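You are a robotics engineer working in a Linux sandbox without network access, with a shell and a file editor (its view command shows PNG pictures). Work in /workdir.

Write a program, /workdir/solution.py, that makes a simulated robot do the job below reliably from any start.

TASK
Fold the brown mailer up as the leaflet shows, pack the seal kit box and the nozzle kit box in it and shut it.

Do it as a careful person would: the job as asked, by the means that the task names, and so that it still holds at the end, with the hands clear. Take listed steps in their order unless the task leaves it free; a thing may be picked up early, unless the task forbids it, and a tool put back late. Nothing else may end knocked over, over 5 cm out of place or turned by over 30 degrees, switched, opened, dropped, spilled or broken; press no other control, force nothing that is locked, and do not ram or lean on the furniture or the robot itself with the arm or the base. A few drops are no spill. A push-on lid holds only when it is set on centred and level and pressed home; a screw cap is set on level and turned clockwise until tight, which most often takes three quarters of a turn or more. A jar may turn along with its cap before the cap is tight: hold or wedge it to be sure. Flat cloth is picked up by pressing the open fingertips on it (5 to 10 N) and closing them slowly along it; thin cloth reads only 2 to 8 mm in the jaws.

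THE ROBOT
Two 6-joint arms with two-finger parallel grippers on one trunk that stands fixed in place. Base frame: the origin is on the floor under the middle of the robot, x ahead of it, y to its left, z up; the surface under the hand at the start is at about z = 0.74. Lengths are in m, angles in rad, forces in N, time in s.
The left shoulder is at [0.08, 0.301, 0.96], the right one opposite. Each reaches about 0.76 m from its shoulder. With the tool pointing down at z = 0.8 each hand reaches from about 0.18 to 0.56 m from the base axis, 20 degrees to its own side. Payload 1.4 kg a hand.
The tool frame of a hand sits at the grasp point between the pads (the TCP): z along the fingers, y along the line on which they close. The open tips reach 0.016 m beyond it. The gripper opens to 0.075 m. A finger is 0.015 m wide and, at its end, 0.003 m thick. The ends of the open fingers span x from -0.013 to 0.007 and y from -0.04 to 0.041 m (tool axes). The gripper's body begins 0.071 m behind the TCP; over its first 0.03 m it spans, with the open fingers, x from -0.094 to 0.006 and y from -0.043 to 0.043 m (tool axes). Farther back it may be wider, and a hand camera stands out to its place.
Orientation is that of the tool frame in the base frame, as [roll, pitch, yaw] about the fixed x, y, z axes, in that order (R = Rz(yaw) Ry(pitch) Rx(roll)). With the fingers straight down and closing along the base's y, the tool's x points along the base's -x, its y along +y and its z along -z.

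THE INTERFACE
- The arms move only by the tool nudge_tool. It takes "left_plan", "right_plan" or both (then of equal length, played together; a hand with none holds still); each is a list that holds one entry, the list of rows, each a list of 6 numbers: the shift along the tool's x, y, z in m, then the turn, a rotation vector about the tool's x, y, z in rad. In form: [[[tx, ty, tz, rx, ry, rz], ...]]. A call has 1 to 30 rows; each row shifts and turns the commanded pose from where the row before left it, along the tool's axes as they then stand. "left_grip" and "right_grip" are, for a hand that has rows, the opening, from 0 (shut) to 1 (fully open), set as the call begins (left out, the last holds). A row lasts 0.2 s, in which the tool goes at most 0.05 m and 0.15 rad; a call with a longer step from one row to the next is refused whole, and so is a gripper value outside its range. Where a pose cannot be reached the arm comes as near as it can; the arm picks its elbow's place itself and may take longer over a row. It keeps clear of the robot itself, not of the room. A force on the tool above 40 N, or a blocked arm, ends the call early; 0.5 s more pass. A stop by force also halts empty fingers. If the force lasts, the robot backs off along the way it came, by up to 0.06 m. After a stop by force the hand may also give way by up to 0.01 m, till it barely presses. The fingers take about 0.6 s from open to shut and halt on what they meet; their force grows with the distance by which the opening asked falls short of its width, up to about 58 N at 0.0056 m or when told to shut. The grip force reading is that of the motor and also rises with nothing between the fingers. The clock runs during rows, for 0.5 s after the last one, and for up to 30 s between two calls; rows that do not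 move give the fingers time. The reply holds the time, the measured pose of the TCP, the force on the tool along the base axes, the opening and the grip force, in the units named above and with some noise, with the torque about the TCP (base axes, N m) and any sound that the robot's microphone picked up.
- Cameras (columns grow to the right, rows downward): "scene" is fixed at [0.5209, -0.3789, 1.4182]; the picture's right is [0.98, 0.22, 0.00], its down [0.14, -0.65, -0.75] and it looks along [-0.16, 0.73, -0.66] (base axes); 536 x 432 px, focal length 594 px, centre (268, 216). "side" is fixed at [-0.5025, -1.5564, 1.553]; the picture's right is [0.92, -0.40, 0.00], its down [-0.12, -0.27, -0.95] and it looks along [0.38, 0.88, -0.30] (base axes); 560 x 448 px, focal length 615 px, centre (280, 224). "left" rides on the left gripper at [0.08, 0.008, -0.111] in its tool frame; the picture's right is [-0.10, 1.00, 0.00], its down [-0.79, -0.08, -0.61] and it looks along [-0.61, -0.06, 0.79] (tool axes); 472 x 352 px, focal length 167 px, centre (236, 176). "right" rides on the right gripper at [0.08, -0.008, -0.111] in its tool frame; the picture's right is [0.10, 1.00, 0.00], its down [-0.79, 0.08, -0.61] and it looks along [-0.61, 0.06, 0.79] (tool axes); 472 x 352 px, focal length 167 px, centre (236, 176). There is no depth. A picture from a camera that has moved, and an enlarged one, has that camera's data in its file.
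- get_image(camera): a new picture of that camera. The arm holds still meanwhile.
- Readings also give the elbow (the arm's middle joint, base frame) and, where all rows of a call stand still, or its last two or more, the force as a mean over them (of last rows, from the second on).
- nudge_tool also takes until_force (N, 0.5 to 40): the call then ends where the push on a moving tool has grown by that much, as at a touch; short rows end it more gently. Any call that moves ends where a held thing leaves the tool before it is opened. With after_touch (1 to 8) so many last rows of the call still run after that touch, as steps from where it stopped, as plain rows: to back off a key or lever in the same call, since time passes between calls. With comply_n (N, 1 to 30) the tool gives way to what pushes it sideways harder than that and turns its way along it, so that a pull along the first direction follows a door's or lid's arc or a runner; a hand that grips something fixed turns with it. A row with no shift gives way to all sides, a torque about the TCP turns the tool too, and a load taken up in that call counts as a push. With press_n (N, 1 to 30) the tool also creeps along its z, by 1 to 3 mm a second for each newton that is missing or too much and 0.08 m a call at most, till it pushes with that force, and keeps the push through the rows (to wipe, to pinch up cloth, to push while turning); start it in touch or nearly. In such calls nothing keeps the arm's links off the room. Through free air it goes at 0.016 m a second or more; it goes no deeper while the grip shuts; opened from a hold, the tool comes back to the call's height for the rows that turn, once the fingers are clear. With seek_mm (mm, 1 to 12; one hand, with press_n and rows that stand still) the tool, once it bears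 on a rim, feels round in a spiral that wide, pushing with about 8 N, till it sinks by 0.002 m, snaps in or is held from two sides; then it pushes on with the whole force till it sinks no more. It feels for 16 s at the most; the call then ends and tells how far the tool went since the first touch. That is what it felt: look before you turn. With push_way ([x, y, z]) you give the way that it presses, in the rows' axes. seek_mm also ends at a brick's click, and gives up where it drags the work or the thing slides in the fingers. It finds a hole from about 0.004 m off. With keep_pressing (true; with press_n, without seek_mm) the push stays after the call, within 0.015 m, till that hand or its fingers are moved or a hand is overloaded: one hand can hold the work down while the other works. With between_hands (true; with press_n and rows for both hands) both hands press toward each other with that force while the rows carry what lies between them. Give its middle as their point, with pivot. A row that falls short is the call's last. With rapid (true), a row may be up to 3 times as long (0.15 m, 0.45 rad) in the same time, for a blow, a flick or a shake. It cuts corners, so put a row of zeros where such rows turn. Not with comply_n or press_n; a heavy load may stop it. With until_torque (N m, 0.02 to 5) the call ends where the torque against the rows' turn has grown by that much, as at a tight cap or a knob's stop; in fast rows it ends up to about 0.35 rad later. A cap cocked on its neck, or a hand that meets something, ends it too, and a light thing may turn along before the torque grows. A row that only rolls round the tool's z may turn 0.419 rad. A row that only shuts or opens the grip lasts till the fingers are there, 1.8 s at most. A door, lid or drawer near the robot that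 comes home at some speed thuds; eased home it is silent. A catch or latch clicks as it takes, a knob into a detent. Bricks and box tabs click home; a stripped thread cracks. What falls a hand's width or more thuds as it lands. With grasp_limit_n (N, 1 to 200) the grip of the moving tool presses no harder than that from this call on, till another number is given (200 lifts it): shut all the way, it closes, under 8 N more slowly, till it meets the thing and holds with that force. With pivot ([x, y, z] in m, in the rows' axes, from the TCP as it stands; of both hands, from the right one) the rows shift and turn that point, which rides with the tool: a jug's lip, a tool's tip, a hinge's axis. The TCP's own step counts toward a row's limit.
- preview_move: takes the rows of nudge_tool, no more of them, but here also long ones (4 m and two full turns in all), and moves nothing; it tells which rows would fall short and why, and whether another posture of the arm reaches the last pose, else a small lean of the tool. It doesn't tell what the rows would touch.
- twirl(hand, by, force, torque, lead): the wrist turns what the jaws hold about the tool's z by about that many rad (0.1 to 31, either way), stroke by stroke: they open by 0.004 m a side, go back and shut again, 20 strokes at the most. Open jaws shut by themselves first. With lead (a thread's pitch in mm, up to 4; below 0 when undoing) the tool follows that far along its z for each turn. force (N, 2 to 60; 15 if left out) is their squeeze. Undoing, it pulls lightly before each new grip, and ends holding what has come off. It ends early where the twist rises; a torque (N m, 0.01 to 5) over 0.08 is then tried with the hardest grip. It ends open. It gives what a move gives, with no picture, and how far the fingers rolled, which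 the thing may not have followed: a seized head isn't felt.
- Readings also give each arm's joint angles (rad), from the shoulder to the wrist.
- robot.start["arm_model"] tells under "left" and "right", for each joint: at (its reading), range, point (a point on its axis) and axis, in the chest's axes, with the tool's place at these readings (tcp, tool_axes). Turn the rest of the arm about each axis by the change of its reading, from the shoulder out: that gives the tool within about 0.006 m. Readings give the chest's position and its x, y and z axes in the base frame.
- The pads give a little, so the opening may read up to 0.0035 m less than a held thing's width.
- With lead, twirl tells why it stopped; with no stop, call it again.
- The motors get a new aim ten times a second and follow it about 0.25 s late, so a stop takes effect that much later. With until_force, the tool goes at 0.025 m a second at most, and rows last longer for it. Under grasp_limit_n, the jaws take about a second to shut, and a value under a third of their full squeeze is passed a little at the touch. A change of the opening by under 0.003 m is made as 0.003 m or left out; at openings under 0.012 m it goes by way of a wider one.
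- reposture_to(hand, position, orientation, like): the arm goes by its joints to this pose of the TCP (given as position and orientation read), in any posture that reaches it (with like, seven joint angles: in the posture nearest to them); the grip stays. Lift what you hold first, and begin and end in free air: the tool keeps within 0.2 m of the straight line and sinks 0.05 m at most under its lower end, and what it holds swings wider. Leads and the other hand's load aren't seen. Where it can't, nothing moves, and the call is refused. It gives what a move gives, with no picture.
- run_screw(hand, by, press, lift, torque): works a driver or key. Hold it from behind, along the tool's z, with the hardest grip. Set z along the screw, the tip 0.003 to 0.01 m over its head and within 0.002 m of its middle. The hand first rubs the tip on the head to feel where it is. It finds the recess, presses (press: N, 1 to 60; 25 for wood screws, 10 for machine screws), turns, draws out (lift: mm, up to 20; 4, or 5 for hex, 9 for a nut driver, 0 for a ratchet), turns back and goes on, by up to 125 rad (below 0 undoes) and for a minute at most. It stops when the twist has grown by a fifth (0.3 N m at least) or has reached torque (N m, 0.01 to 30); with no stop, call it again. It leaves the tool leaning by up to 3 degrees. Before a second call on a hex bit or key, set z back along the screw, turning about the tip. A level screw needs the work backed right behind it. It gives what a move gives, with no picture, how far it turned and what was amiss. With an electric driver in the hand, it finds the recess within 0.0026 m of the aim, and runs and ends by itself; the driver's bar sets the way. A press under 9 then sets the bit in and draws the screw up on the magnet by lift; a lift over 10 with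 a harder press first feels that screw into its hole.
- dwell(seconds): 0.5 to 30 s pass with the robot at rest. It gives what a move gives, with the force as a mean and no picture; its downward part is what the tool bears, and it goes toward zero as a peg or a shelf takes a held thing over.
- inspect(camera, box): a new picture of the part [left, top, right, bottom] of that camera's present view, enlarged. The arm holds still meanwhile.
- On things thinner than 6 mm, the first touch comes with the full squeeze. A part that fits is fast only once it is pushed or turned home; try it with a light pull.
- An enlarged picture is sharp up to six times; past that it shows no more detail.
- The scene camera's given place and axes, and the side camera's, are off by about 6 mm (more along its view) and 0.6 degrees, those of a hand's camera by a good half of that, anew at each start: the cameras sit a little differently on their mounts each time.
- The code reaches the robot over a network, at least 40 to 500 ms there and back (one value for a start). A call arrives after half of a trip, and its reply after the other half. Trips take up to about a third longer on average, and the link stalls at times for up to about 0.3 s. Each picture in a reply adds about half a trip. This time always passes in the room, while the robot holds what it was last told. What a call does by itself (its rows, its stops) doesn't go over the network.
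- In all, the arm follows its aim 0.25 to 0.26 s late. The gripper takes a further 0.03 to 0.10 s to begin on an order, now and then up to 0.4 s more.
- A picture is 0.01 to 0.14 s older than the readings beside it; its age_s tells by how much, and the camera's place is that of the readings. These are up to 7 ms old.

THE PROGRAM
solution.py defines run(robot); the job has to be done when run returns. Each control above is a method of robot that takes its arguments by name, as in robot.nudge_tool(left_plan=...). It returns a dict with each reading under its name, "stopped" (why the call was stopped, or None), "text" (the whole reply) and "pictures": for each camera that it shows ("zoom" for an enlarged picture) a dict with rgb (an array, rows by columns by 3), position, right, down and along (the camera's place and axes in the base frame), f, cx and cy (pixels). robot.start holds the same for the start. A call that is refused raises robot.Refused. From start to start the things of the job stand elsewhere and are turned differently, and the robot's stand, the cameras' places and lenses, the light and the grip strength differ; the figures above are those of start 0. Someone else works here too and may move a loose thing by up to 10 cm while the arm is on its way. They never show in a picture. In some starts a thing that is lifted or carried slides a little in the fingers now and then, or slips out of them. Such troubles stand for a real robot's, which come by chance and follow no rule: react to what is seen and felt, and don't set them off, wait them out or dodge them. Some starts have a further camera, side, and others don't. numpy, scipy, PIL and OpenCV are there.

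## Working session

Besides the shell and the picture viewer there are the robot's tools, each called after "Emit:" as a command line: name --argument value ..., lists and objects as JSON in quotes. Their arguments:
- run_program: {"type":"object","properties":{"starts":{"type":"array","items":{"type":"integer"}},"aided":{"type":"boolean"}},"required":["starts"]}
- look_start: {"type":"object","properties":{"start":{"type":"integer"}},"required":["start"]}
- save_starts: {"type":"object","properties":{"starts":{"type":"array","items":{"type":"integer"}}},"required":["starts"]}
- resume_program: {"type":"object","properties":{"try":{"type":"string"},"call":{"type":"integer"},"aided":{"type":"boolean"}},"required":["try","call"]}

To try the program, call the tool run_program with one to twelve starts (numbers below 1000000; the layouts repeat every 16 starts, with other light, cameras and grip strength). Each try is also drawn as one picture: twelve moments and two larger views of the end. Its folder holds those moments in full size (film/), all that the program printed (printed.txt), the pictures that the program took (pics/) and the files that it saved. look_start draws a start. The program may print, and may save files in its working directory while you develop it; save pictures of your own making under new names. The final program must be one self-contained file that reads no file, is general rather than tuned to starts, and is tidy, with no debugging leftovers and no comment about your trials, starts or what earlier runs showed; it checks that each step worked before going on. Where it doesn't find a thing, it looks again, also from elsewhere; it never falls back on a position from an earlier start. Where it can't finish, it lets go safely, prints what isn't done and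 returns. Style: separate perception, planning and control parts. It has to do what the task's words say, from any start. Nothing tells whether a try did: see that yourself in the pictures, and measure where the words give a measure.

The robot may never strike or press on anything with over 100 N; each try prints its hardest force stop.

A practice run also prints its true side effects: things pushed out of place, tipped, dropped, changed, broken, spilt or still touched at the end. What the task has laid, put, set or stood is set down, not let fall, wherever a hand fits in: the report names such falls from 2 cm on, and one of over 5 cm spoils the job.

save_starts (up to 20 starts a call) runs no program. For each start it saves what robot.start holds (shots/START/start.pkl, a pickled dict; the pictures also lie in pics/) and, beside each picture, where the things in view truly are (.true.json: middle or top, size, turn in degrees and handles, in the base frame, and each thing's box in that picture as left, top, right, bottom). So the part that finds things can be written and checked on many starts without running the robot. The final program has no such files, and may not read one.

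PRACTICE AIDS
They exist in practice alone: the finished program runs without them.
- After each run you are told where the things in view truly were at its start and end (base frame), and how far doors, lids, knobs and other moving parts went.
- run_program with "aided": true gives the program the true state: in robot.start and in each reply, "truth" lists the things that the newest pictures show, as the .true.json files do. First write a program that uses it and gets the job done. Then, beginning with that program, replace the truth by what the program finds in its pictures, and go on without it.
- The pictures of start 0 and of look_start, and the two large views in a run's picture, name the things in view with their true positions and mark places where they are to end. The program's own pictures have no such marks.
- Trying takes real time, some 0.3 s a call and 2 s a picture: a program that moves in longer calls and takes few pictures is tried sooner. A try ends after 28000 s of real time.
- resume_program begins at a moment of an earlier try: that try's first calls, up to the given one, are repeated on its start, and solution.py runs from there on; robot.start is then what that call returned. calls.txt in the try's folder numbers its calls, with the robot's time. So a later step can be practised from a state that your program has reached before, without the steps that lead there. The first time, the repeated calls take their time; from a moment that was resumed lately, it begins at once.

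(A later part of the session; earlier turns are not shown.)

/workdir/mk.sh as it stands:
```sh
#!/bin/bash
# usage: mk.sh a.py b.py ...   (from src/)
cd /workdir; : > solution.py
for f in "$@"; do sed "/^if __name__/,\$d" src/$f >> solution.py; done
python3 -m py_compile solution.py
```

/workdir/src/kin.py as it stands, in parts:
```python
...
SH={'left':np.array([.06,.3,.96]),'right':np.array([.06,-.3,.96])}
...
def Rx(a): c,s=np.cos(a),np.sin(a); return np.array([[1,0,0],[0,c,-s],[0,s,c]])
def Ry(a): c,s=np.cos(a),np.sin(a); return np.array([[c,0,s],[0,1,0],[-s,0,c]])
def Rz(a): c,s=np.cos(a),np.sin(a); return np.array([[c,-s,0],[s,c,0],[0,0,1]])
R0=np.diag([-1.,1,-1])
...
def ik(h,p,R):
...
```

View /workdir/w/a.png

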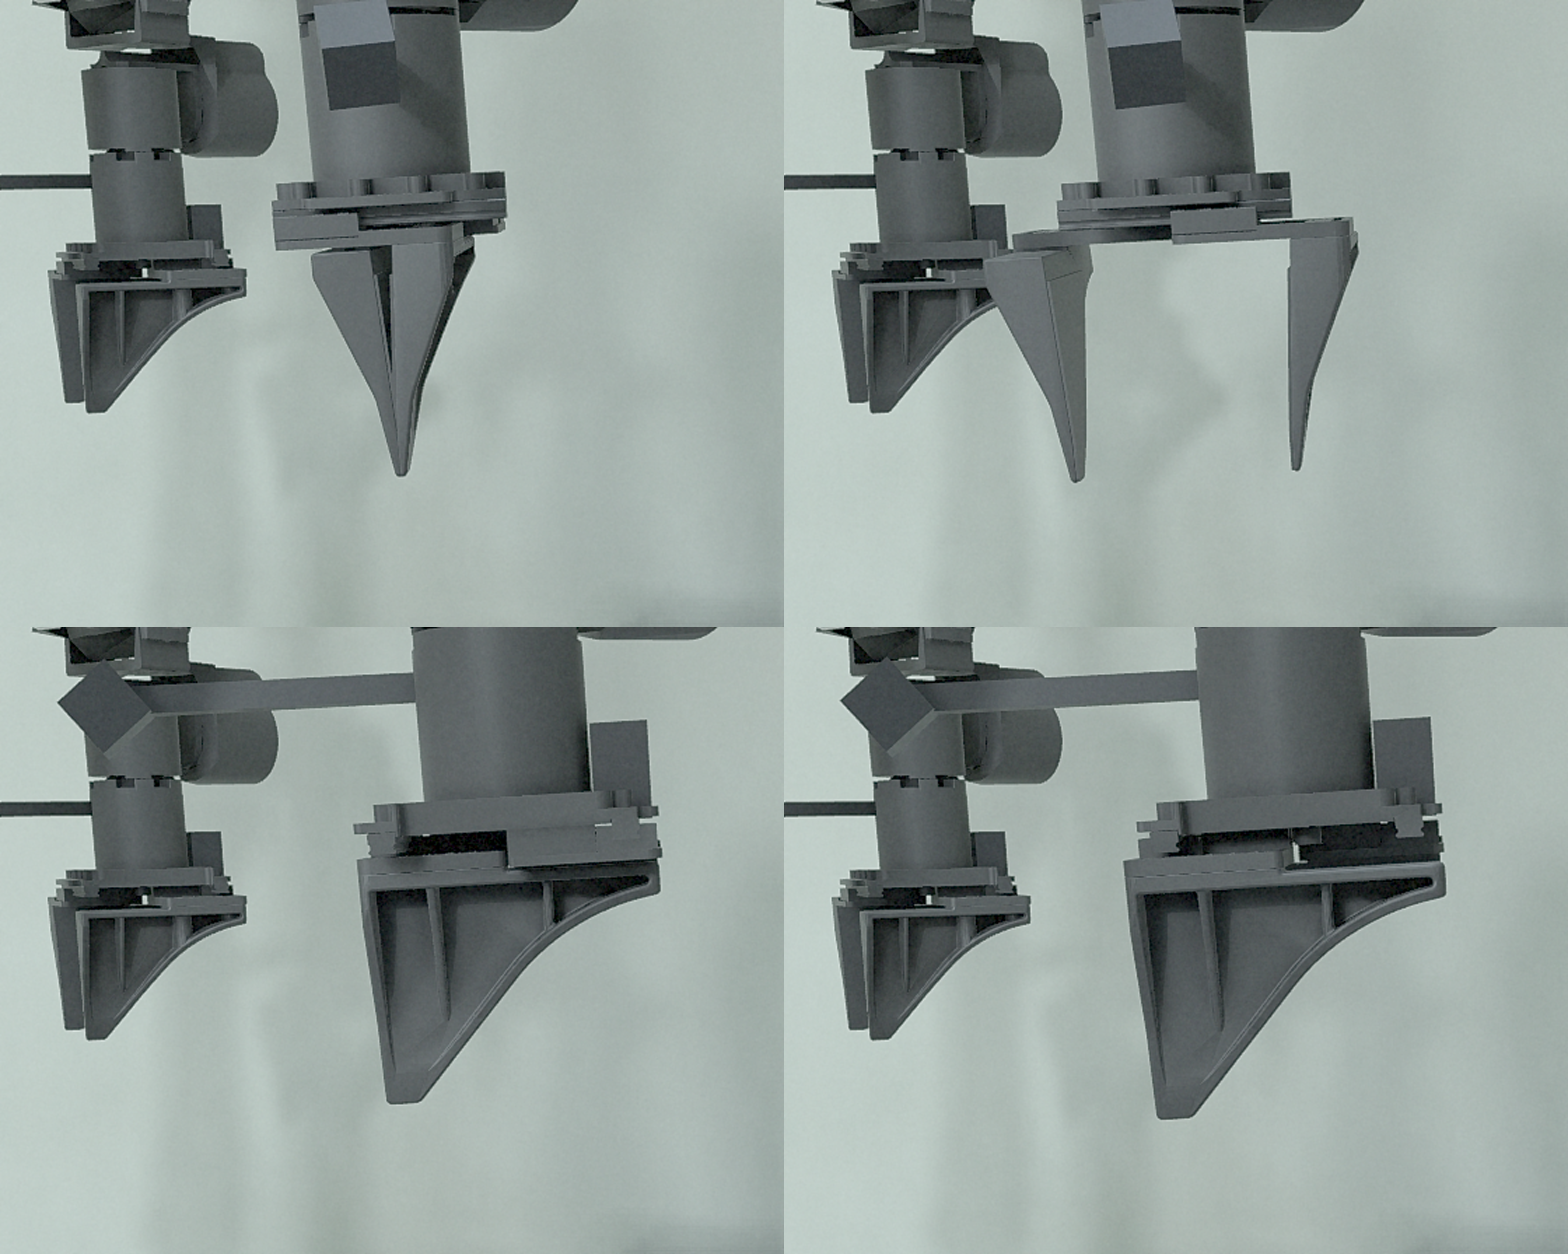

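View /workdir/w/b.png

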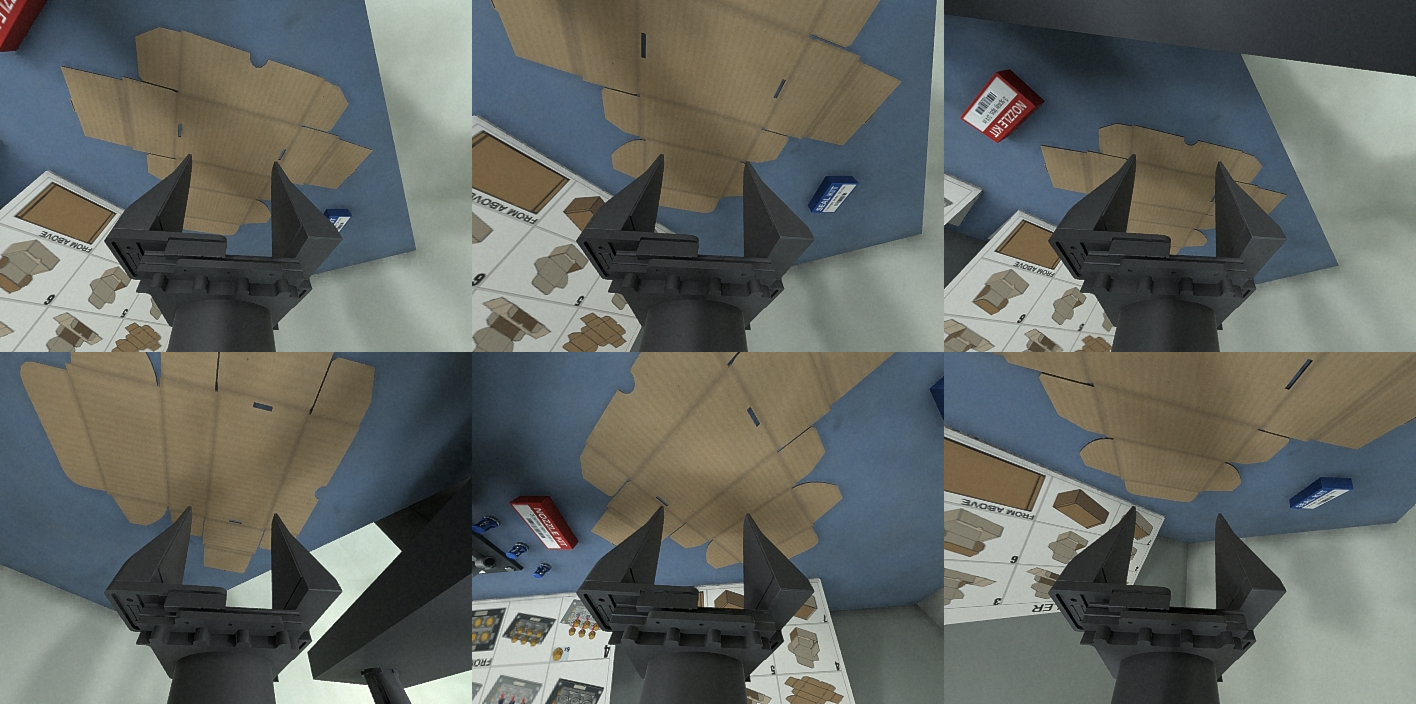

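```bash
cd /workdir; cat > w/outline.py <<'E'
import cv2,numpy as np
from PIL import Image
im=np.array(Image.open('w/ortho_raw.png')).astype(float)
f=cv2.GaussianBlur(im[...,0]-im[...,2],(0,0),1)
m=(f>25).astype('u1'); n,l=cv2.connectedComponents(m); m=(l==l[800,700]).astype('u1')
cs,_=cv2.findContours(m,cv2.RETR_LIST,cv2.CHAIN_APPROX_NONE)
cs=sorted(cs,key=len)[::-1]
def mm(c): c=c.reshape(-1,2).astype(float); return np.c_[c[:,0]/3-240,290-c[:,1]/3]
s=[mm(c) for c in cs[1:5]]
for k in s: print(len(k),k.min(0),k.max(0))
sl=sorted([ (k.min(0)+k.max(0))/2 for k in s if 9<np.ptp(k[:,1])<30 and abs(k[:,0]).mean()<100],key=lambda p:p[0])
c=(sl[0]+sl[1])/2; a=np.arctan2(*(sl[1]-sl[0])[::-1]); R=np.array([[np.cos(a),-np.sin(a)],[np.sin(a),np.cos(a)]])
print(c,np.degrees(a),np.linalg.norm(sl[1]-sl[0]))
P=(mm(cv2.approxPolyDP(cs[0],1.3,True))-c)@R
print([tuple(np.round(p,1).tolist()) for p in P])
E
python3 w/outline.py
```

```text
153 [74.33333333 -3.33333333] [79.66666667 19.        ]
153 [-89.66666667  -4.33333333] [-84.33333333  18.        ]
84 [216.33333333   2.        ] [217.66666667  15.66666667]
[-5.          7.33333333] 0.34936017950278536 164.00304875214974
[(59.3, 271.0), (51.7, 272.7), (-51.3, 272.7), (-59.0, 271.0), (-66.4, 266.1), (-71.1, 258.8), (-72.5, 252.1), (-72.7, 216.4), (-73.7, 215.8), (-77.0, 215.8), (-78.0, 214.8), (-78.4, 209.1), (-81.1, 207.5), (-131.2, 189.5), (-131.4, 160.5), (-122.8, 147.8), (-113.2, 136.4), (-104.6, 128.6), (-93.9, 121.9), (-84.9, 118.9), (-79.9, 118.5), (-78.0, 116.8), (-79.0, 115.5), (-84.6, 115.5), (-86.6, 112.9), (-108.0, 111.3), (-132.4, 97.1), (-132.6, 59.1), (-128.7, 55.1), (-86.7, 55.2), (-86.0, 54.5), (-86.0, 52.9), (-87.4, 51.9), (-90.4, 51.9), (-96.7, 53.6), (-152.0, 52.9), (-152.7, 52.3), (-152.7, 49.3), (-153.4, 48.6), (-170.4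, 48.4), (-219.4, 45.7), (-219.6, 11.0), (-222.3, 8.0), (-222.3, 7.4), (-221.0, 6.7), (-221.0, -6.7), (-222.7, -7.6), (-219.7, -10.7), (-219.6, -45.7), (-209.3, -46.7), (-153.3, -49.1), (-152.6, -49.7), (-152.3, -53.4), (-124.3, -52.9), (-95.0, -53.4), (-90.7, -52.1), (-86.7, -52.8), (-86.0, -54.8), (-87.0, -55.5), (-128.7, -55.2), (-132.7, -59.5), (-132.6, -96.9), (-107.3, -111.7), (-87.0, -112.8), (-85.7, -115.1), (-13.7, -115.3), (-11.0, -114.6), (-9.3, -109.3), (-5.6, -105.6), (1.0, -104.0), (5.4, -105.4), (9.7, -109.7), (11.0, -114.7), (11.6, -115.1), (43.3, -115.3), (70.6, -114.8), (85.3, -115.2), (86.6, -112.9), (107.3, -111.7), (132.4, -97.1), (132.9, -77.1), (132.3, -58.5), (129.0, -55.1), (126.0, -54.8), (86.7, -55.2), (86.0, -53.5), (89.0, -51.9), (94.3, -53.2), (152.3, -53.3), (152.7, -49.6), (154.0, -48.9), (176.4, -48.4), (178.4, -47.8), (187.7, -47.8), (201.1, -46.6), (205.7, -46.9), (208.7, -46.3), (219.1, -46.0), (219.7, -45.3), (219.9, -10.3), (222.6, -8.0), (222.7, 8.0), (219.7, 11.0), (219.6, 46.0), (180.6, 48.2), (154.0, 48.7), (152.6, 49.7), (152.7, 52.7), (151.0, 53.4), (98.3, 53.7), (94.3, 53.4), (89.3, 51.8), (86.0, 53.1), (87.0, 55.1), (128.3, 54.9), (132.7, 59.2), (132.6, 97.2), (108.0, 111.7), (87.0, 112.8), (85.0, 115.5), (80.0, 115.5), (78.0, 116.5), (78.1, 117.5), (79.4, 118.5), (84.4, 118.8), (89.1, 120.1), (90.4, 121.1), (92.1, 121.1), (104.1, 128.4), (114.8, 138.3), (122.2, 146.9), (131.3, 160.5), (131.5, 188.9), (131.2, 189.9), (81.3, 207.5), (78.3, 209.2), (78.3, 214.5), (77.0, 215.9), (73.7, 215.9), (72.7, 216.9), (72.9, 250.6), (70.9, 259.6), (66.6, 265.9)]
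```

```bash
cd /workdir; cat > src/vis0.py <<'E'
import cv2
from scipy.optimize import least_squares
from scipy.ndimage import map_coordinates
TZ=.74
HALF=np.array([(0,271),(51.5,271),(58.8,269.3),(66,264.5),(70.6,257.5),(72.3,250),(72.3,214.5),(77.5,214.5),(77.5,208),
 (130.6,188.5),(130.6,159.5),(121.8,146.5),(113,136),(103.7,127.7),(92.5,120.7),(84,118.1),(77.5,117.6),(77.5,114.6),(85.3,114.6),(85.3,112.3),
 (107,111),(131.8,96.5),(131.8,58.7),(128,54.7),(131,53),(151.5,53),(151.5,48.6),(218.4,45.6),(218.4,10.5),(221.2,8),(221.2,-8),(218.4,-10.5),
 (218.4,-45.6),(151.5,-48.6),(151.5,-53),(131,-53),(128,-54.7),(131.8,-58.7),(131.8,-96.5),(107,-111),(85.3,-112.3),(85.3,-114.6),(11,-114.6),
 (9.5,-109.1),(5.5,-105.1),(0,-103.6)])/1000
OUTLINE=np.vstack([HALF,HALF[-2:0:-1]*[-1,1]])
class Cam:
    def __init__(s,p):
        s.rgb=p['rgb']; s.f=p['f']; s.c=np.array([p['cx'],p['cy']])-.5; s.p=np.array(p['position'],float)
        U,_,V=np.linalg.svd(np.c_[p['right'],p['down'],p['along']]); s.R=U@V
    def proj(s,P,p=None,R=None):
        d=(P-(s.p if p is None else p))@(s.R if R is None else R)
        return s.c+s.f*d[...,:2]/np.maximum(d[...,2:],1e-3)
def samples(poly,step=.005):
    P=[];T=[]
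    for a,b in zip(poly,np.roll(poly,-1,0)):
        L=np.linalg.norm(b-a)
        if L<.006: continue
        n=max(1,int((L-.003)/step))
        for t in (.0015+(np.arange(n)+.5)/n*(L-.003)): P.append(a+(b-a)*t/L);T.append((b-a)/L)
    return np.array(P),np.array(T)
def fit_flat(cam,M,Mp,ranges=(24,16,10,6,4,3,3)):
    """camera pose from the flat blank at pose (M, Mp)."""
    S,T=samples(OUTLINE); P=np.c_[S,np.full(len(S),.003)]@M.T+Mp; T=np.c_[T,0*T[:,0]]@M.T
    im=cam.rgb.astype('f4'); F=cv2.GaussianBlur(im[...,0]-im[...,2],(0,0),.6); G=im.sum(2)
    H,W=F.shape; p,R=cam.p.copy(),cam.R.copy()
    for rg in ranges:
        u=cam.proj(P,p,R); t=cam.proj(P+T*1e-4,p,R)-u; t/=np.linalg.norm(t,axis=1)[:,None]+1e-12; n=np.c_[t[:,1],-t[:,0]]
        k=np.arange(-rg-2,rg+2.1,.5); q=u[:,None]+k[:,None]*n[:,None]
        v=map_coordinates(F,[q[...,1],q[...,0]],order=1,mode='nearest')
        g=v[:,:-4]-v[:,4:]; kk=k[2:-2]; g=g*((v[:,4:]<5)&(v[:,:-4]>10))
        i=np.clip((g*np.exp(-.5*(kk/rg)**2)).argmax(1),2,len(kk)-3); a=np.arange(len(u))
        gg=(v[:,:-4]-v[:,4:]); w=np.stack([np.maximum(gg[a,i+j],0)**2 for j in range(-2,3)],1)+1e-9
        d=kk[i]+(w@np.arange(-2,3)*.5)/w.sum(1)
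        o=u+(d+3)[:,None]*n
        ok=(g[a,i]>20)&(u[:,0]>3)&(u[:,0]<W-4)&(u[:,1]>3)&(u[:,1]<H-4)&(map_coordinates(F,[o[:,1],o[:,0]],order=1)<-12)&((P-p)@R[:,2]>.02)
        tg=(u+d[:,None]*n)[ok]
        def res(x):
            return np.r_[((cam.proj(P[ok],p+x[:3],Rot.from_rotvec(x[3:]).as_matrix()@R)-tg)*n[ok]).sum(1),(p+x[:3]-cam.p)/.02]
        r=least_squares(res,np.zeros(6),loss='cauchy',f_scale=max(.5,rg/6),x_scale=.01)
        p=p+r.x[:3];R=Rot.from_rotvec(r.x[3:]).as_matrix()@R
    return p,R,int(ok.sum()),float(np.median(abs(r.fun)))
E
cat > w/t1.py <<'E'
import pickle,sys
exec(open('src/kin.py').read().split("if __name__")[0]); exec(open('src/vis0.py').read())
from PIL import Image
np.set_printoptions(precision=2,suppress=True,linewidth=200)
tr,out=pickle.load(open('runs/004_start9/out.pkl','rb'))
m=tr[0]; M=Rz(np.radians(m['yaw'])); Mp=np.r_[m['centre'][:2],TZ]
s=pickle.load(open('shots/9/start.pkl','rb'))
ims=[]
for p in [g['pictures']['right'] for g in out[:7]]+[s['pictures'][k] for k in('scene','side')]:
    c=Cam(p); pp,R,n,e=fit_flat(c,M,Mp)
    tcp=np.array([-.08,.008,.111]); 
    D=R@c.R.T
    T=np.array([[.1,-.79,-.61],[1,.08,.06],[0,-.61,.79]]) 
    tip=c.p+c.R@T.T@tcp
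    print(n,round(e,2),'dpos',(pp-c.p)*1000,'drot',np.degrees(Rot.from_matrix(D).as_rotvec()),'tcp',tip,'dtcp',(pp+D@(tip-c.p)-tip)*1000)
    im=cv2.resize(c.rgb,None,fx=1,fy=1).copy(); u=c.proj(np.c_[OUTLINE,0*OUTLINE[:,0]+.003]@M.T+Mp,pp,R)
    cv2.polylines(im,[(u*16).astype('i4')],True,(255,0,0),1,cv2.LINE_AA,4); ims.append(im[:352,:472])
Image.fromarray(np.vstack([np.hstack(ims[:3]),np.hstack(ims[3:6])])).save('w/b.png')
E
python3 w/t1.py
```

```text
189 0.07 dpos [-11.73   8.29  -2.6 ] drot [ 0.15 -3.45  0.57] tcp [ 0.35 -0.1   0.86] dtcp [-5.29  9.4   2.45]
153 0.04 dpos [-13.07   8.68  -3.04] drot [-0.21 -3.58  0.61] tcp [ 0.45 -0.1   0.86] dtcp [-6.42  9.17  2.19]
151 0.06 dpos [-10.64   8.48  -2.7 ] drot [ 0.6  -3.36  0.41] tcp [ 0.25 -0.1   0.86] dtcp [-4.31 10.22  2.23]
165 0.05 dpos [-10.41   4.46   3.88] drot [ 0.36 -3.6   0.58] tcp [ 0.4  -0.1   0.86] dtcp [-4.31  5.18  4.54]
163 0.06 dpos [-9.8   9.31  0.82] drot [ 0.04 -3.48  0.9 ] tcp [ 0.4  -0.1   0.86] dtcp [-2.16 10.23  4.02]
137 0.04 dpos [-9.81  8.34 -1.12] drot [ 0.04 -3.21 -0.26] tcp [ 0.45 -0.1   0.86] dtcp [-7.34  7.79  6.15]
196 0.07 dpos [-11.47   7.76  -3.18] drot [ 0.24 -3.63  0.53] tcp [ 0.35 -0.1   0.86] dtcp [-4.72  8.98  2.2 ]
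250 0.03 dpos [  6.93  -3.67 -13.85] drot [-0.52 -0.73 -0.08] tcp [0.16 0.18 1.61] dtcp [  8.38  -4.82 -12.79]
245 0.1 dpos [-0.52  4.78  3.41] drot [-0.39  0.16  0.1 ] tcp [ 0.14 -0.73  1.02] dtcp [-0.82  4.68  2.44]
```

```bash
cd /workdir; cat > src/x2.py <<'E'
import pickle
def rd(r,h): return np.array(r[h+'_position']),Rot.from_euler('xyz',r[h+'_orientation']).as_matrix()
def rows(p0,R0_,p1,R1,sl=.04,sa=.14):
    rv=Rot.from_matrix(R0_.T@R1).as_rotvec()
    n=int(max(1,np.ceil(np.linalg.norm(p1-p0)/sl),np.ceil(np.linalg.norm(rv)/sa)))
    out=[];R=R0_
    for i in range(n):
        out.append([*map(float,R.T@(p1-p0)/n),*map(float,rv/n)]); R=R@Rot.from_rotvec(rv/n).as_matrix()
    return out
def run(robot):
    r=robot.start; rng=np.random.default_rng(1)
    m=[t for t in r['truth'] if t['name']=='brown mailer'][0]; c=np.array(m['centre'])
    out=[]
    cmd={h:rd(r,h) for h in SH}
    def go(h,p,R,**k):
        r=robot.nudge_tool(**{h+'_plan':[rows(*cmd[h],p,R)]},**k); cmd[h]=(p,R)
        if r['stopped']: print(r['stopped']); cmd[h]=rd(r,h)
        return r
    for h in SH: go(h,np.array([.25,SH[h][1]*1.4,1.0]),R0)
    sc=robot.get_image(camera='scene')['pictures']['scene']
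    for h in SH:
        n=0
        while n<24:
            p=c+rng.uniform([-.12,-.12,.09],[.1,.12,.2]); a=np.arctan2(*(p-SH[h])[1::-1])
            R=Rz(a)@Ry(rng.uniform(-1.1,.35))@Rx(rng.uniform(-.7,.7))@Rz(rng.uniform(-1.8,1.8))@R0
            p0,Ra=cmd[h]; rv=Rot.from_matrix(Ra.T@R).as_rotvec(); ok=True
            for t in np.linspace(0.1,1,10):
                pt=p0+(p-p0)*t; Rt=Ra@Rot.from_rotvec(rv*t).as_matrix()
                if ik(h,pt,Rt)[1]<.05 or (pt+Rt@[.1,0,-.11])[2]<.8 or ((pt+Rt@[.1,0,-.11])[0]<.17 and (pt+Rt@[.1,0,-.11])[2]<.96): ok=False
            cp=p+R@[.08,0,-.111]; d=R@[-.45,0,.89]
            if d[2]>-.3 or np.linalg.norm(cp+d*(.74-cp[2])/d[2]-c)>.2: ok=False
            if not ok: continue
            n+=1; go(h,p,R); r=robot.dwell(seconds=.5); g=robot.get_image(camera=h)
            out.append((h,np.delete(r[h+'_joint angles'],2),rd(r,h),cmd[h],g['pictures'][h],np.array(r[h+'_contact_force'])))
        go(h,cmd[h][0]+[0,0,.08],cmd[h][1])
        go(h,np.array([.25,SH[h][1]*1.4,1.0]),R0)
        z=[]
        for gr in (1,.5,0):
            go(h,*cmd[h],**{h+'_grip':gr}); robot.dwell(seconds=.5)
            z.append(robot.inspect(camera=h,box=[166,110,306,215])['pictures']['zoom'])
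        go(h,*cmd[h],**{h+'_grip':1})
        out.append((h+'z',z))
    pickle.dump((m,sc,out),open('out.pkl','wb'))
E
./mk.sh kin.py x2.py
```

```text
(no output)
```

Emit:
run_program --starts '[9,8,12]' --aided true

```text
start 9: the program ran to its end; ended at 222 s after 171 calls; force stops 0; side effects: none; picture: runs/005_start9/film.png
truly, at the start (base frame, m): brown mailer middle [0.389, -0.088, 0.741], turned -99.0 degrees; seal kit box middle [0.572, 0.161, 0.75], turned -174.0 degrees; brown mailer inside top [0.393, -0.089, 0.743], turned -99.0 degrees; nozzle kit box middle [0.255, -0.316, 0.75], turned -52.0 degrees; brown mailer right wall top middle [0.365, -0.241, 0.741], turned to -0.0 degrees (shut 90.0, open 0.0); brown mailer right inner wall middle [0.36, -0.275, 0.741], turned to -0.0 degrees (shut 90.0, open 0.0); brown mailer right front ear middle [0.292, -0.182, 0.741], turned to -0.0 degrees (shut 90.0, open 0.0); brown mailer right outer wall middle [0.371, -0.207, 0.741], turned to -0.0 degrees (shut 90.0, open 0.0); brown mailer right back ear middle [0.453, -0.207, 0.741], turned to 0.0 degrees (shut 90.0, open 0.0); brown mailer front wall middle [0.308, -0.075, 0.741], turned to 0.0 degrees (shut 90.0, open 0.0); inlet valve middle [0.182, -0.37, 0.753], turned -135.0 degrees; inlet valve middle [0.224, -0.412, 0.753], turned -110.0 degrees; brown mailer back wall middle [0.471, -0.101, 0.741], turned to -0.0 degrees (shut 90.0, open 0.0); inlet valve middle [0.267, -0.455, 0.753], turned -85.0 degrees; brown mailer right lid wing middle [0.536, -0.213, 0.741], turned to 0.0 degrees (shut 90.0, open 0.0); brown mailer left front ear middle [0.325, 0.031, 0.741], turned to -0.0 degrees (shut 90.0, open 0.0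)
truly, at the end (base frame, m): brown mailer middle [0.389, -0.088, 0.741], turned -99.0 degrees; seal kit box middle [0.572, 0.161, 0.75], turned -174.0 degrees; brown mailer inside top [0.393, -0.089, 0.743], turned -99.0 degrees; nozzle kit box middle [0.255, -0.316, 0.75], turned -52.0 degrees; inlet valve middle [0.224, -0.412, 0.753], turned -110.0 degrees; inlet valve middle [0.267, -0.455, 0.753], turned -85.0 degrees; inlet valve middle [0.182, -0.37, 0.753], turned -135.0 degrees; port cap middle [0.141, -0.315, 0.751], turned -135.0 degrees; leaflet middle [0.34, -0.662, 0.873], turned -135.0 degrees; brown mailer right inner wall middle [0.36, -0.275, 0.741], turned to -0.0 degrees (shut 90.0, open 0.0); brown mailer right wall top middle [0.365, -0.241, 0.741], turned to -0.0 degrees (shut 90.0, open 0.0); brown mailer right front ear middle [0.292, -0.182, 0.741], turned to -0.0 degrees (shut 90.0, open 0.0); brown mailer right outer wall middle [0.371, -0.207, 0.741], turned to -0.0 degrees (shut 90.0, open 0.0); brown mailer right back ear middle [0.453, -0.207, 0.741], turned to 0.0 degrees (shut 90.0, open 0.0); brown mailer front wall middle [0.308, -0.075, 0.741], turned to 0.0 degrees (shut 90.0, open 0.0); brown mailer right lid wing middle [0.536, -0.213, 0.741], turned to 0.0 degrees (shut 90.0, open 0.0)
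truly, parts that move: brown mailer right wall top turns from 90 (shut) to 0 (open) degrees: -0 at the start, -0 to -0 on the way, -0 at the end; brown mailer right inner wall turns from 90 (shut) to 0 (open) degrees: -0 at the start, -0 to -0 on the way, -0 at the end; brown mailer right front ear turns from 90 (shut) to 0 (open) degrees: -0 at the start, -0 to -0 on the way, -0 at the end; brown mailer right outer wall turns from 90 (shut) to 0 (open) degrees: -0 at the start, -0 to -0 on the way, -0 at the end; brown mailer right back ear turns from 90 (shut) to 0 (open) degrees: 0 at the start, 0 to 0 on the way, 0 at the end; brown mailer front wall turns from 90 (shut) to 0 (open) degrees: 0 at the start, 0 to 0 on the way, 0 at the end; brown mailer back wall turns from 90 (shut) to 0 (open) degrees: -0 at the start, -0 to -0 on the way, -0 at the end; brown mailer right lid wing turns from 90 (shut) to 0 (open) degrees: 0 at the start, 0 to 0 on the way, 0 at the end

start 8: the program ran to its end; ended at 315 s after 171 calls; force stops 0; side effects: none; picture: runs/005_start8/film.png
truly, at the start (base frame, m): brown mailer middle [0.412, -0.061, 0.741], turned -128.0 degrees; seal kit box middle [0.732, 0.028, 0.75], turned -110.0 degrees; brown mailer inside top [0.415, -0.063, 0.743], turned -128.0 degrees; nozzle kit box middle [0.356, -0.317, 0.75], turned -75.0 degrees; brown mailer right wall top middle [0.316, -0.182, 0.741], turned to -0.0 degrees (shut 90.0, open 0.0); brown mailer right inner wall middle [0.295, -0.209, 0.741], turned to -0.0 degrees (shut 90.0, open 0.0); brown mailer right outer wall middle [0.338, -0.155, 0.741], turned to -0.0 degrees (shut 90.0, open 0.0); brown mailer right back ear middle [0.409, -0.196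, 0.741], turned to 0.0 degrees (shut 90.0, open 0.0); brown mailer front wall middle [0.347, -0.01, 0.741], turned to 0.0 degrees (shut 90.0, open 0.0); brown mailer right front ear middle [0.281, -0.095, 0.741], turned to -0.0 degrees (shut 90.0, open 0.0); brown mailer left front ear middle [0.415, 0.074, 0.741], turned to -0.0 degrees (shut 90.0, open 0.0); brown mailer right lid wing middle [0.479, -0.241, 0.741], turned to 0.0 degrees (shut 90.0, open 0.0); port cap middle [0.176, -0.279, 0.751], turned -135.0 degrees; inlet valve middle [0.217, -0.334, 0.753], turned -135.0 degrees; inlet valve middle [0.26, -0.377, 0.753], turned -110.0 degrees; brown mailer back wall middle [0.477, -0.112, 0.741], turned to -0.0 degrees (shut 90.0, open 0.0)
truly, at the end (base frame, m): brown mailer middle [0.412, -0.061, 0.741], turned -128.0 degrees; seal kit box middle [0.732, 0.028, 0.75], turned -110.0 degrees; brown mailer inside top [0.415, -0.063, 0.743], turned -128.0 degrees; nozzle kit box middle [0.356, -0.317, 0.75], turned -75.0 degrees; inlet valve middle [0.26, -0.377, 0.753], turned -110.0 degrees; inlet valve middle [0.302, -0.419, 0.753], turned -85.0 degrees; inlet valve middle [0.217, -0.334, 0.753], turned -135.0 degrees; port cap middle [0.132, -0.323, 0.751], turned -135.0 degrees; leaflet middle [0.375, -0.627, 0.873], turned -135.0 degrees; port cap middle [0.176, -0.279, 0.751], turned -135.0 degrees; brown mailer right inner wall middle [0.295, -0.209, 0.741], turned to -0.0 degrees (shut 90.0, open 0.0); outlet valve middle [0.054, -0.582, 0.753], turned -110.0 degrees; outlet valve middle [0.097, -0.624, 0.753], turned -85.0 degrees; outlet valve middle [0.012, -0.54, 0.753], turned -135.0 degrees; brown mailer right wall top middle [0.316, -0.182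, 0.741], turned to -0.0 degrees (shut 90.0, open 0.0); brown mailer right back ear middle [0.409, -0.196, 0.741], turned to 0.0 degrees (shut 90.0, open 0.0)
truly, parts that move: brown mailer right wall top turns from 90 (shut) to 0 (open) degrees: -0 at the start, -0 to -0 on the way, -0 at the end; brown mailer right inner wall turns from 90 (shut) to 0 (open) degrees: -0 at the start, -0 to -0 on the way, -0 at the end; brown mailer right outer wall turns from 90 (shut) to 0 (open) degrees: -0 at the start, -0 to -0 on the way, -0 at the end; brown mailer right back ear turns from 90 (shut) to 0 (open) degrees: 0 at the start, 0 to 0 on the way, 0 at the end; brown mailer front wall turns from 90 (shut) to 0 (open) degrees: 0 at the start, 0 to 0 on the way, 0 at the end; brown mailer right front ear turns from 90 (shut) to 0 (open) degrees: -0 at the start, -0 to -0 on the way, -0 at the end; brown mailer left front ear turns from 90 (shut) to 0 (open) degrees: -0 at the start, -0 to -0 on the way, -0 at the end; brown mailer right lid wing turns from 90 (shut) to 0 (open) degrees: 0 at the start, 0 to 0 on the way, 0 at the end

start 12: the program ran to its end; ended at 214 s after 171 calls; force stops 0; side effects: none; picture: runs/005_start12/film.png
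truly, at the start (base frame, m): brown mailer middle [0.365, -0.034, 0.741], turned -156.0 degrees; seal kit box middle [0.655, 0.134, 0.75], turned -140.0 degrees; brown mailer inside top [0.367, -0.038, 0.743], turned -156.0 degrees; nozzle kit box middle [0.353, -0.342, 0.75], turned 102.0 degrees; leaflet middle [0.375, -0.627, 0.873], turned -135.0 degrees; inlet valve middle [0.302, -0.419, 0.753], turned -85.0 degrees; inlet valve middle [0.26, -0.377, 0.753], turned -110.0 degrees; inlet valve middle [0.217, -0.334, 0.753], turned -135.0 degrees; outlet valve middle [0.097, -0.624, 0.753], turned -85.0 degrees; outlet valve middle [0.054, -0.582, 0.753], turned -110.0 degrees; port cap middle [0.176, -0.279, 0.751], turned -135.0 degrees; port cap middle [-0.043, -0.499, 0.751], turned -135.0 degrees; brown mailer right lid wing middle [0.342, -0.225, 0.741], turned to 0.0 degrees (shut 90.0, open 0.0); brown mailer tuck flap middle [0.465, -0.255, 0.741], turned to -0.0 degrees (shut 90.0, open 0.0); brown mailer right back ear middle [0.301, -0.153, 0.741], turned to 0.0 degrees (shut 90.0, open 0.0); brown mailer lid middle [0.433, -0.184, 0.741], turned to -0.0 degrees (shut 90.0, open 0.0)
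truly, at the end (base frame, m): brown mailer middle [0.365, -0.034, 0.741], turned -156.0 degrees; seal kit box middle [0.655, 0.134, 0.75], turned -140.0 degrees; brown mailer inside top [0.367, -0.038, 0.743], turned -156.0 degrees; nozzle kit box middle [0.353, -0.342, 0.75], turned 102.0 degrees; inlet valve middle [0.26, -0.377, 0.753], turned -110.0 degrees; inlet valve middle [0.302, -0.419, 0.753], turned -85.0 degrees; inlet valve middle [0.217, -0.334, 0.753], turned -135.0 degrees; port cap middle [0.176, -0.279, 0.751], turned -135.0 degrees; leaflet middle [0.375, -0.627, 0.873], turned -135.0 degrees; brown mailer right lid wing middle [0.342, -0.225, 0.741], turned to 0.0 degrees (shut 90.0, open 0.0); outlet valve middle [0.054, -0.582, 0.753], turned -110.0 degrees; outlet valve middle [0.097, -0.624, 0.753], turned -85.0 degrees; brown mailer right back ear middle [0.301, -0.153, 0.741], turned to 0.0 degrees (shut 90.0, open 0.0); brown mailer tuck flap middle [0.465, -0.255, 0.741], turned to -0.0 degrees (shut 90.0, open 0.0); brown mailer lid middle [0.433, -0.184, 0.741], turned to -0.0 degrees (shut 90.0, open 0.0); brown mailer right inner wall middle [0.193, -0.112, 0.741], turned to -0.0 degrees (shut 90.0, open 0.0)
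truly, parts that move: brown mailer right lid wing turns from 90 (shut) to 0 (open) degrees: 0 at the start, 0 to 0 on the way, 0 at the end; brown mailer tuck flap turns from 90 (shut) to 0 (open) degrees: -0 at the start, -0 to -0 on the way, -0 at the end; brown mailer right back ear turns from 90 (shut) to 0 (open) degrees: 0 at the start, 0 to 0 on the way, 0 at the end; brown mailer lid turns from 90 (shut) to 0 (open) degrees: -0 at the start, -0 to -0 on the way, -0 at the end; brown mailer right inner wall turns from 90 (shut) to 0 (open) degrees: -0 at the start, -0 to -0 on the way, -0 at the end; brown mailer front wall turns from 90 (shut) to 0 (open) degrees: 0 at the start, 0 to 0 on the way, 0 at the end; brown mailer left front ear turns from 90 (shut) to 0 (open) degrees: -0 at the start, -0 to -0 on the way, -0 at the end; brown mailer left outer wall turns from 90 (shut) to 0 (open) degrees: -0 at the start, -0 to -0 on the way, -0 at the end
```

```bash
cd /workdir; cat > w/t2.py <<'E'
import pickle,sys
exec(open('src/kin.py').read().split("if __name__")[0]); exec(open('src/vis0.py').read())
np.set_printoptions(precision=2,suppress=True,linewidth=200)
D={}
for st in (9,8,12):
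    m,sc,out=pickle.load(open(f'runs/005_start{st}/out.pkl','rb'))
    M=Rz(np.radians(m['yaw'])); Mp=np.r_[m['centre'][:2],TZ]
    for o in out:
        if len(o[0])>5 or o[0].endswith('z'): continue
        h,q,(p,R),cmd,pic,F=o
        c=Cam(pic); pp,RR,n,e=fit_flat(c,M,Mp)
        D.setdefault((st,h),[]).append((q,p,R,c.p,c.R,pp,RR,n,e,F))
    for h in SH: print(st,h,[(d[7],round(d[8],2)) for d in D[st,h]])
pickle.dump(D,open('w/cal.pkl','wb'))
E
python3 w/t2.py
```

```text
9 left [(165, 0.03), (204, 0.05), (127, 0.03), (100, 0.05), (184, 0.04), (189, 0.04), (127, 0.03), (157, 0.05), (166, 0.05), (210, 0.03), (145, 0.04), (181, 0.04), (156, 0.06), (130, 0.06), (125, 0.07), (86, 0.04), (150, 0.04), (129, 0.03), (162, 0.03), (174, 0.04), (108, 0.06), (207, 0.05), (131, 0.05), (109, 0.04)]
9 right [(195, 0.04), (209, 0.05), (198, 0.05), (178, 0.06), (209, 0.05), (176, 0.06), (162, 0.08), (195, 0.06), (162, 0.04), (179, 0.05), (108, 0.03), (181, 0.04), (166, 0.07), (218, 0.05), (172, 0.04), (134, 0.07), (211, 0.05), (219, 0.05), (160, 0.05), (122, 0.03), (104, 0.04), (167, 0.09), (194, 0.04), (139, 0.04)]
8 left [(149, 0.04), (174, 0.05), (97, 0.04), (139, 0.05), (190, 0.04), (169, 0.04), (115, 0.03), (157, 0.04), (132, 0.05), (209, 0.05), (159, 0.05), (192, 0.06), (167, 0.05), (141, 0.07), (107, 0.03), (140, 0.06), (112, 0.05), (105, 0.04), (178, 0.04), (181, 0.05), (116, 0.05), (161, 0.06), (128, 0.03), (128, 0.02)]
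8 right [(137, 0.04), (195, 0.05), (204, 0.06), (170, 0.04), (183, 0.04), (139, 0.06), (133, 0.05), (156, 0.07), (144, 0.05), (181, 0.06), (201, 0.06), (97, 0.03), (141, 0.04), (155, 0.07), (186, 0.06), (182, 0.06), (146, 0.04), (108, 0.04), (192, 0.05), (168, 0.05), (133, 0.05), (108, 0.04), (93, 0.03), (146, 0.04)]
12 left [(101, 0.06), (205, 0.05), (182, 0.05), (123, 0.03), (179, 0.04), (150, 0.03), (152, 0.06), (228, 0.06), (152, 0.05), (178, 0.05), (134, 0.06), (138, 0.03), (209, 0.04), (159, 0.08), (196, 0.06), (146, 0.05), (108, 0.05), (111, 0.05), (121, 0.04), (126, 0.02), (93, 0.03), (90, 0.03), (194, 0.05), (214, 0.05)]
12 right [(113, 0.05), (118, 0.05), (165, 0.05), (173, 0.07), (153, 0.07), (201, 0.04), (132, 0.02), (103, 0.04), (130, 0.03), (154, 0.05), (93, 0.05), (122, 0.05), (156, 0.05), (197, 0.05), (168, 0.05), (81, 0.03), (158, 0.05), (155, 0.05), (135, 0.06), (91, 0.04), (82, 0.06), (141, 0.04), (166, 0.05), (118, 0.04)]
```

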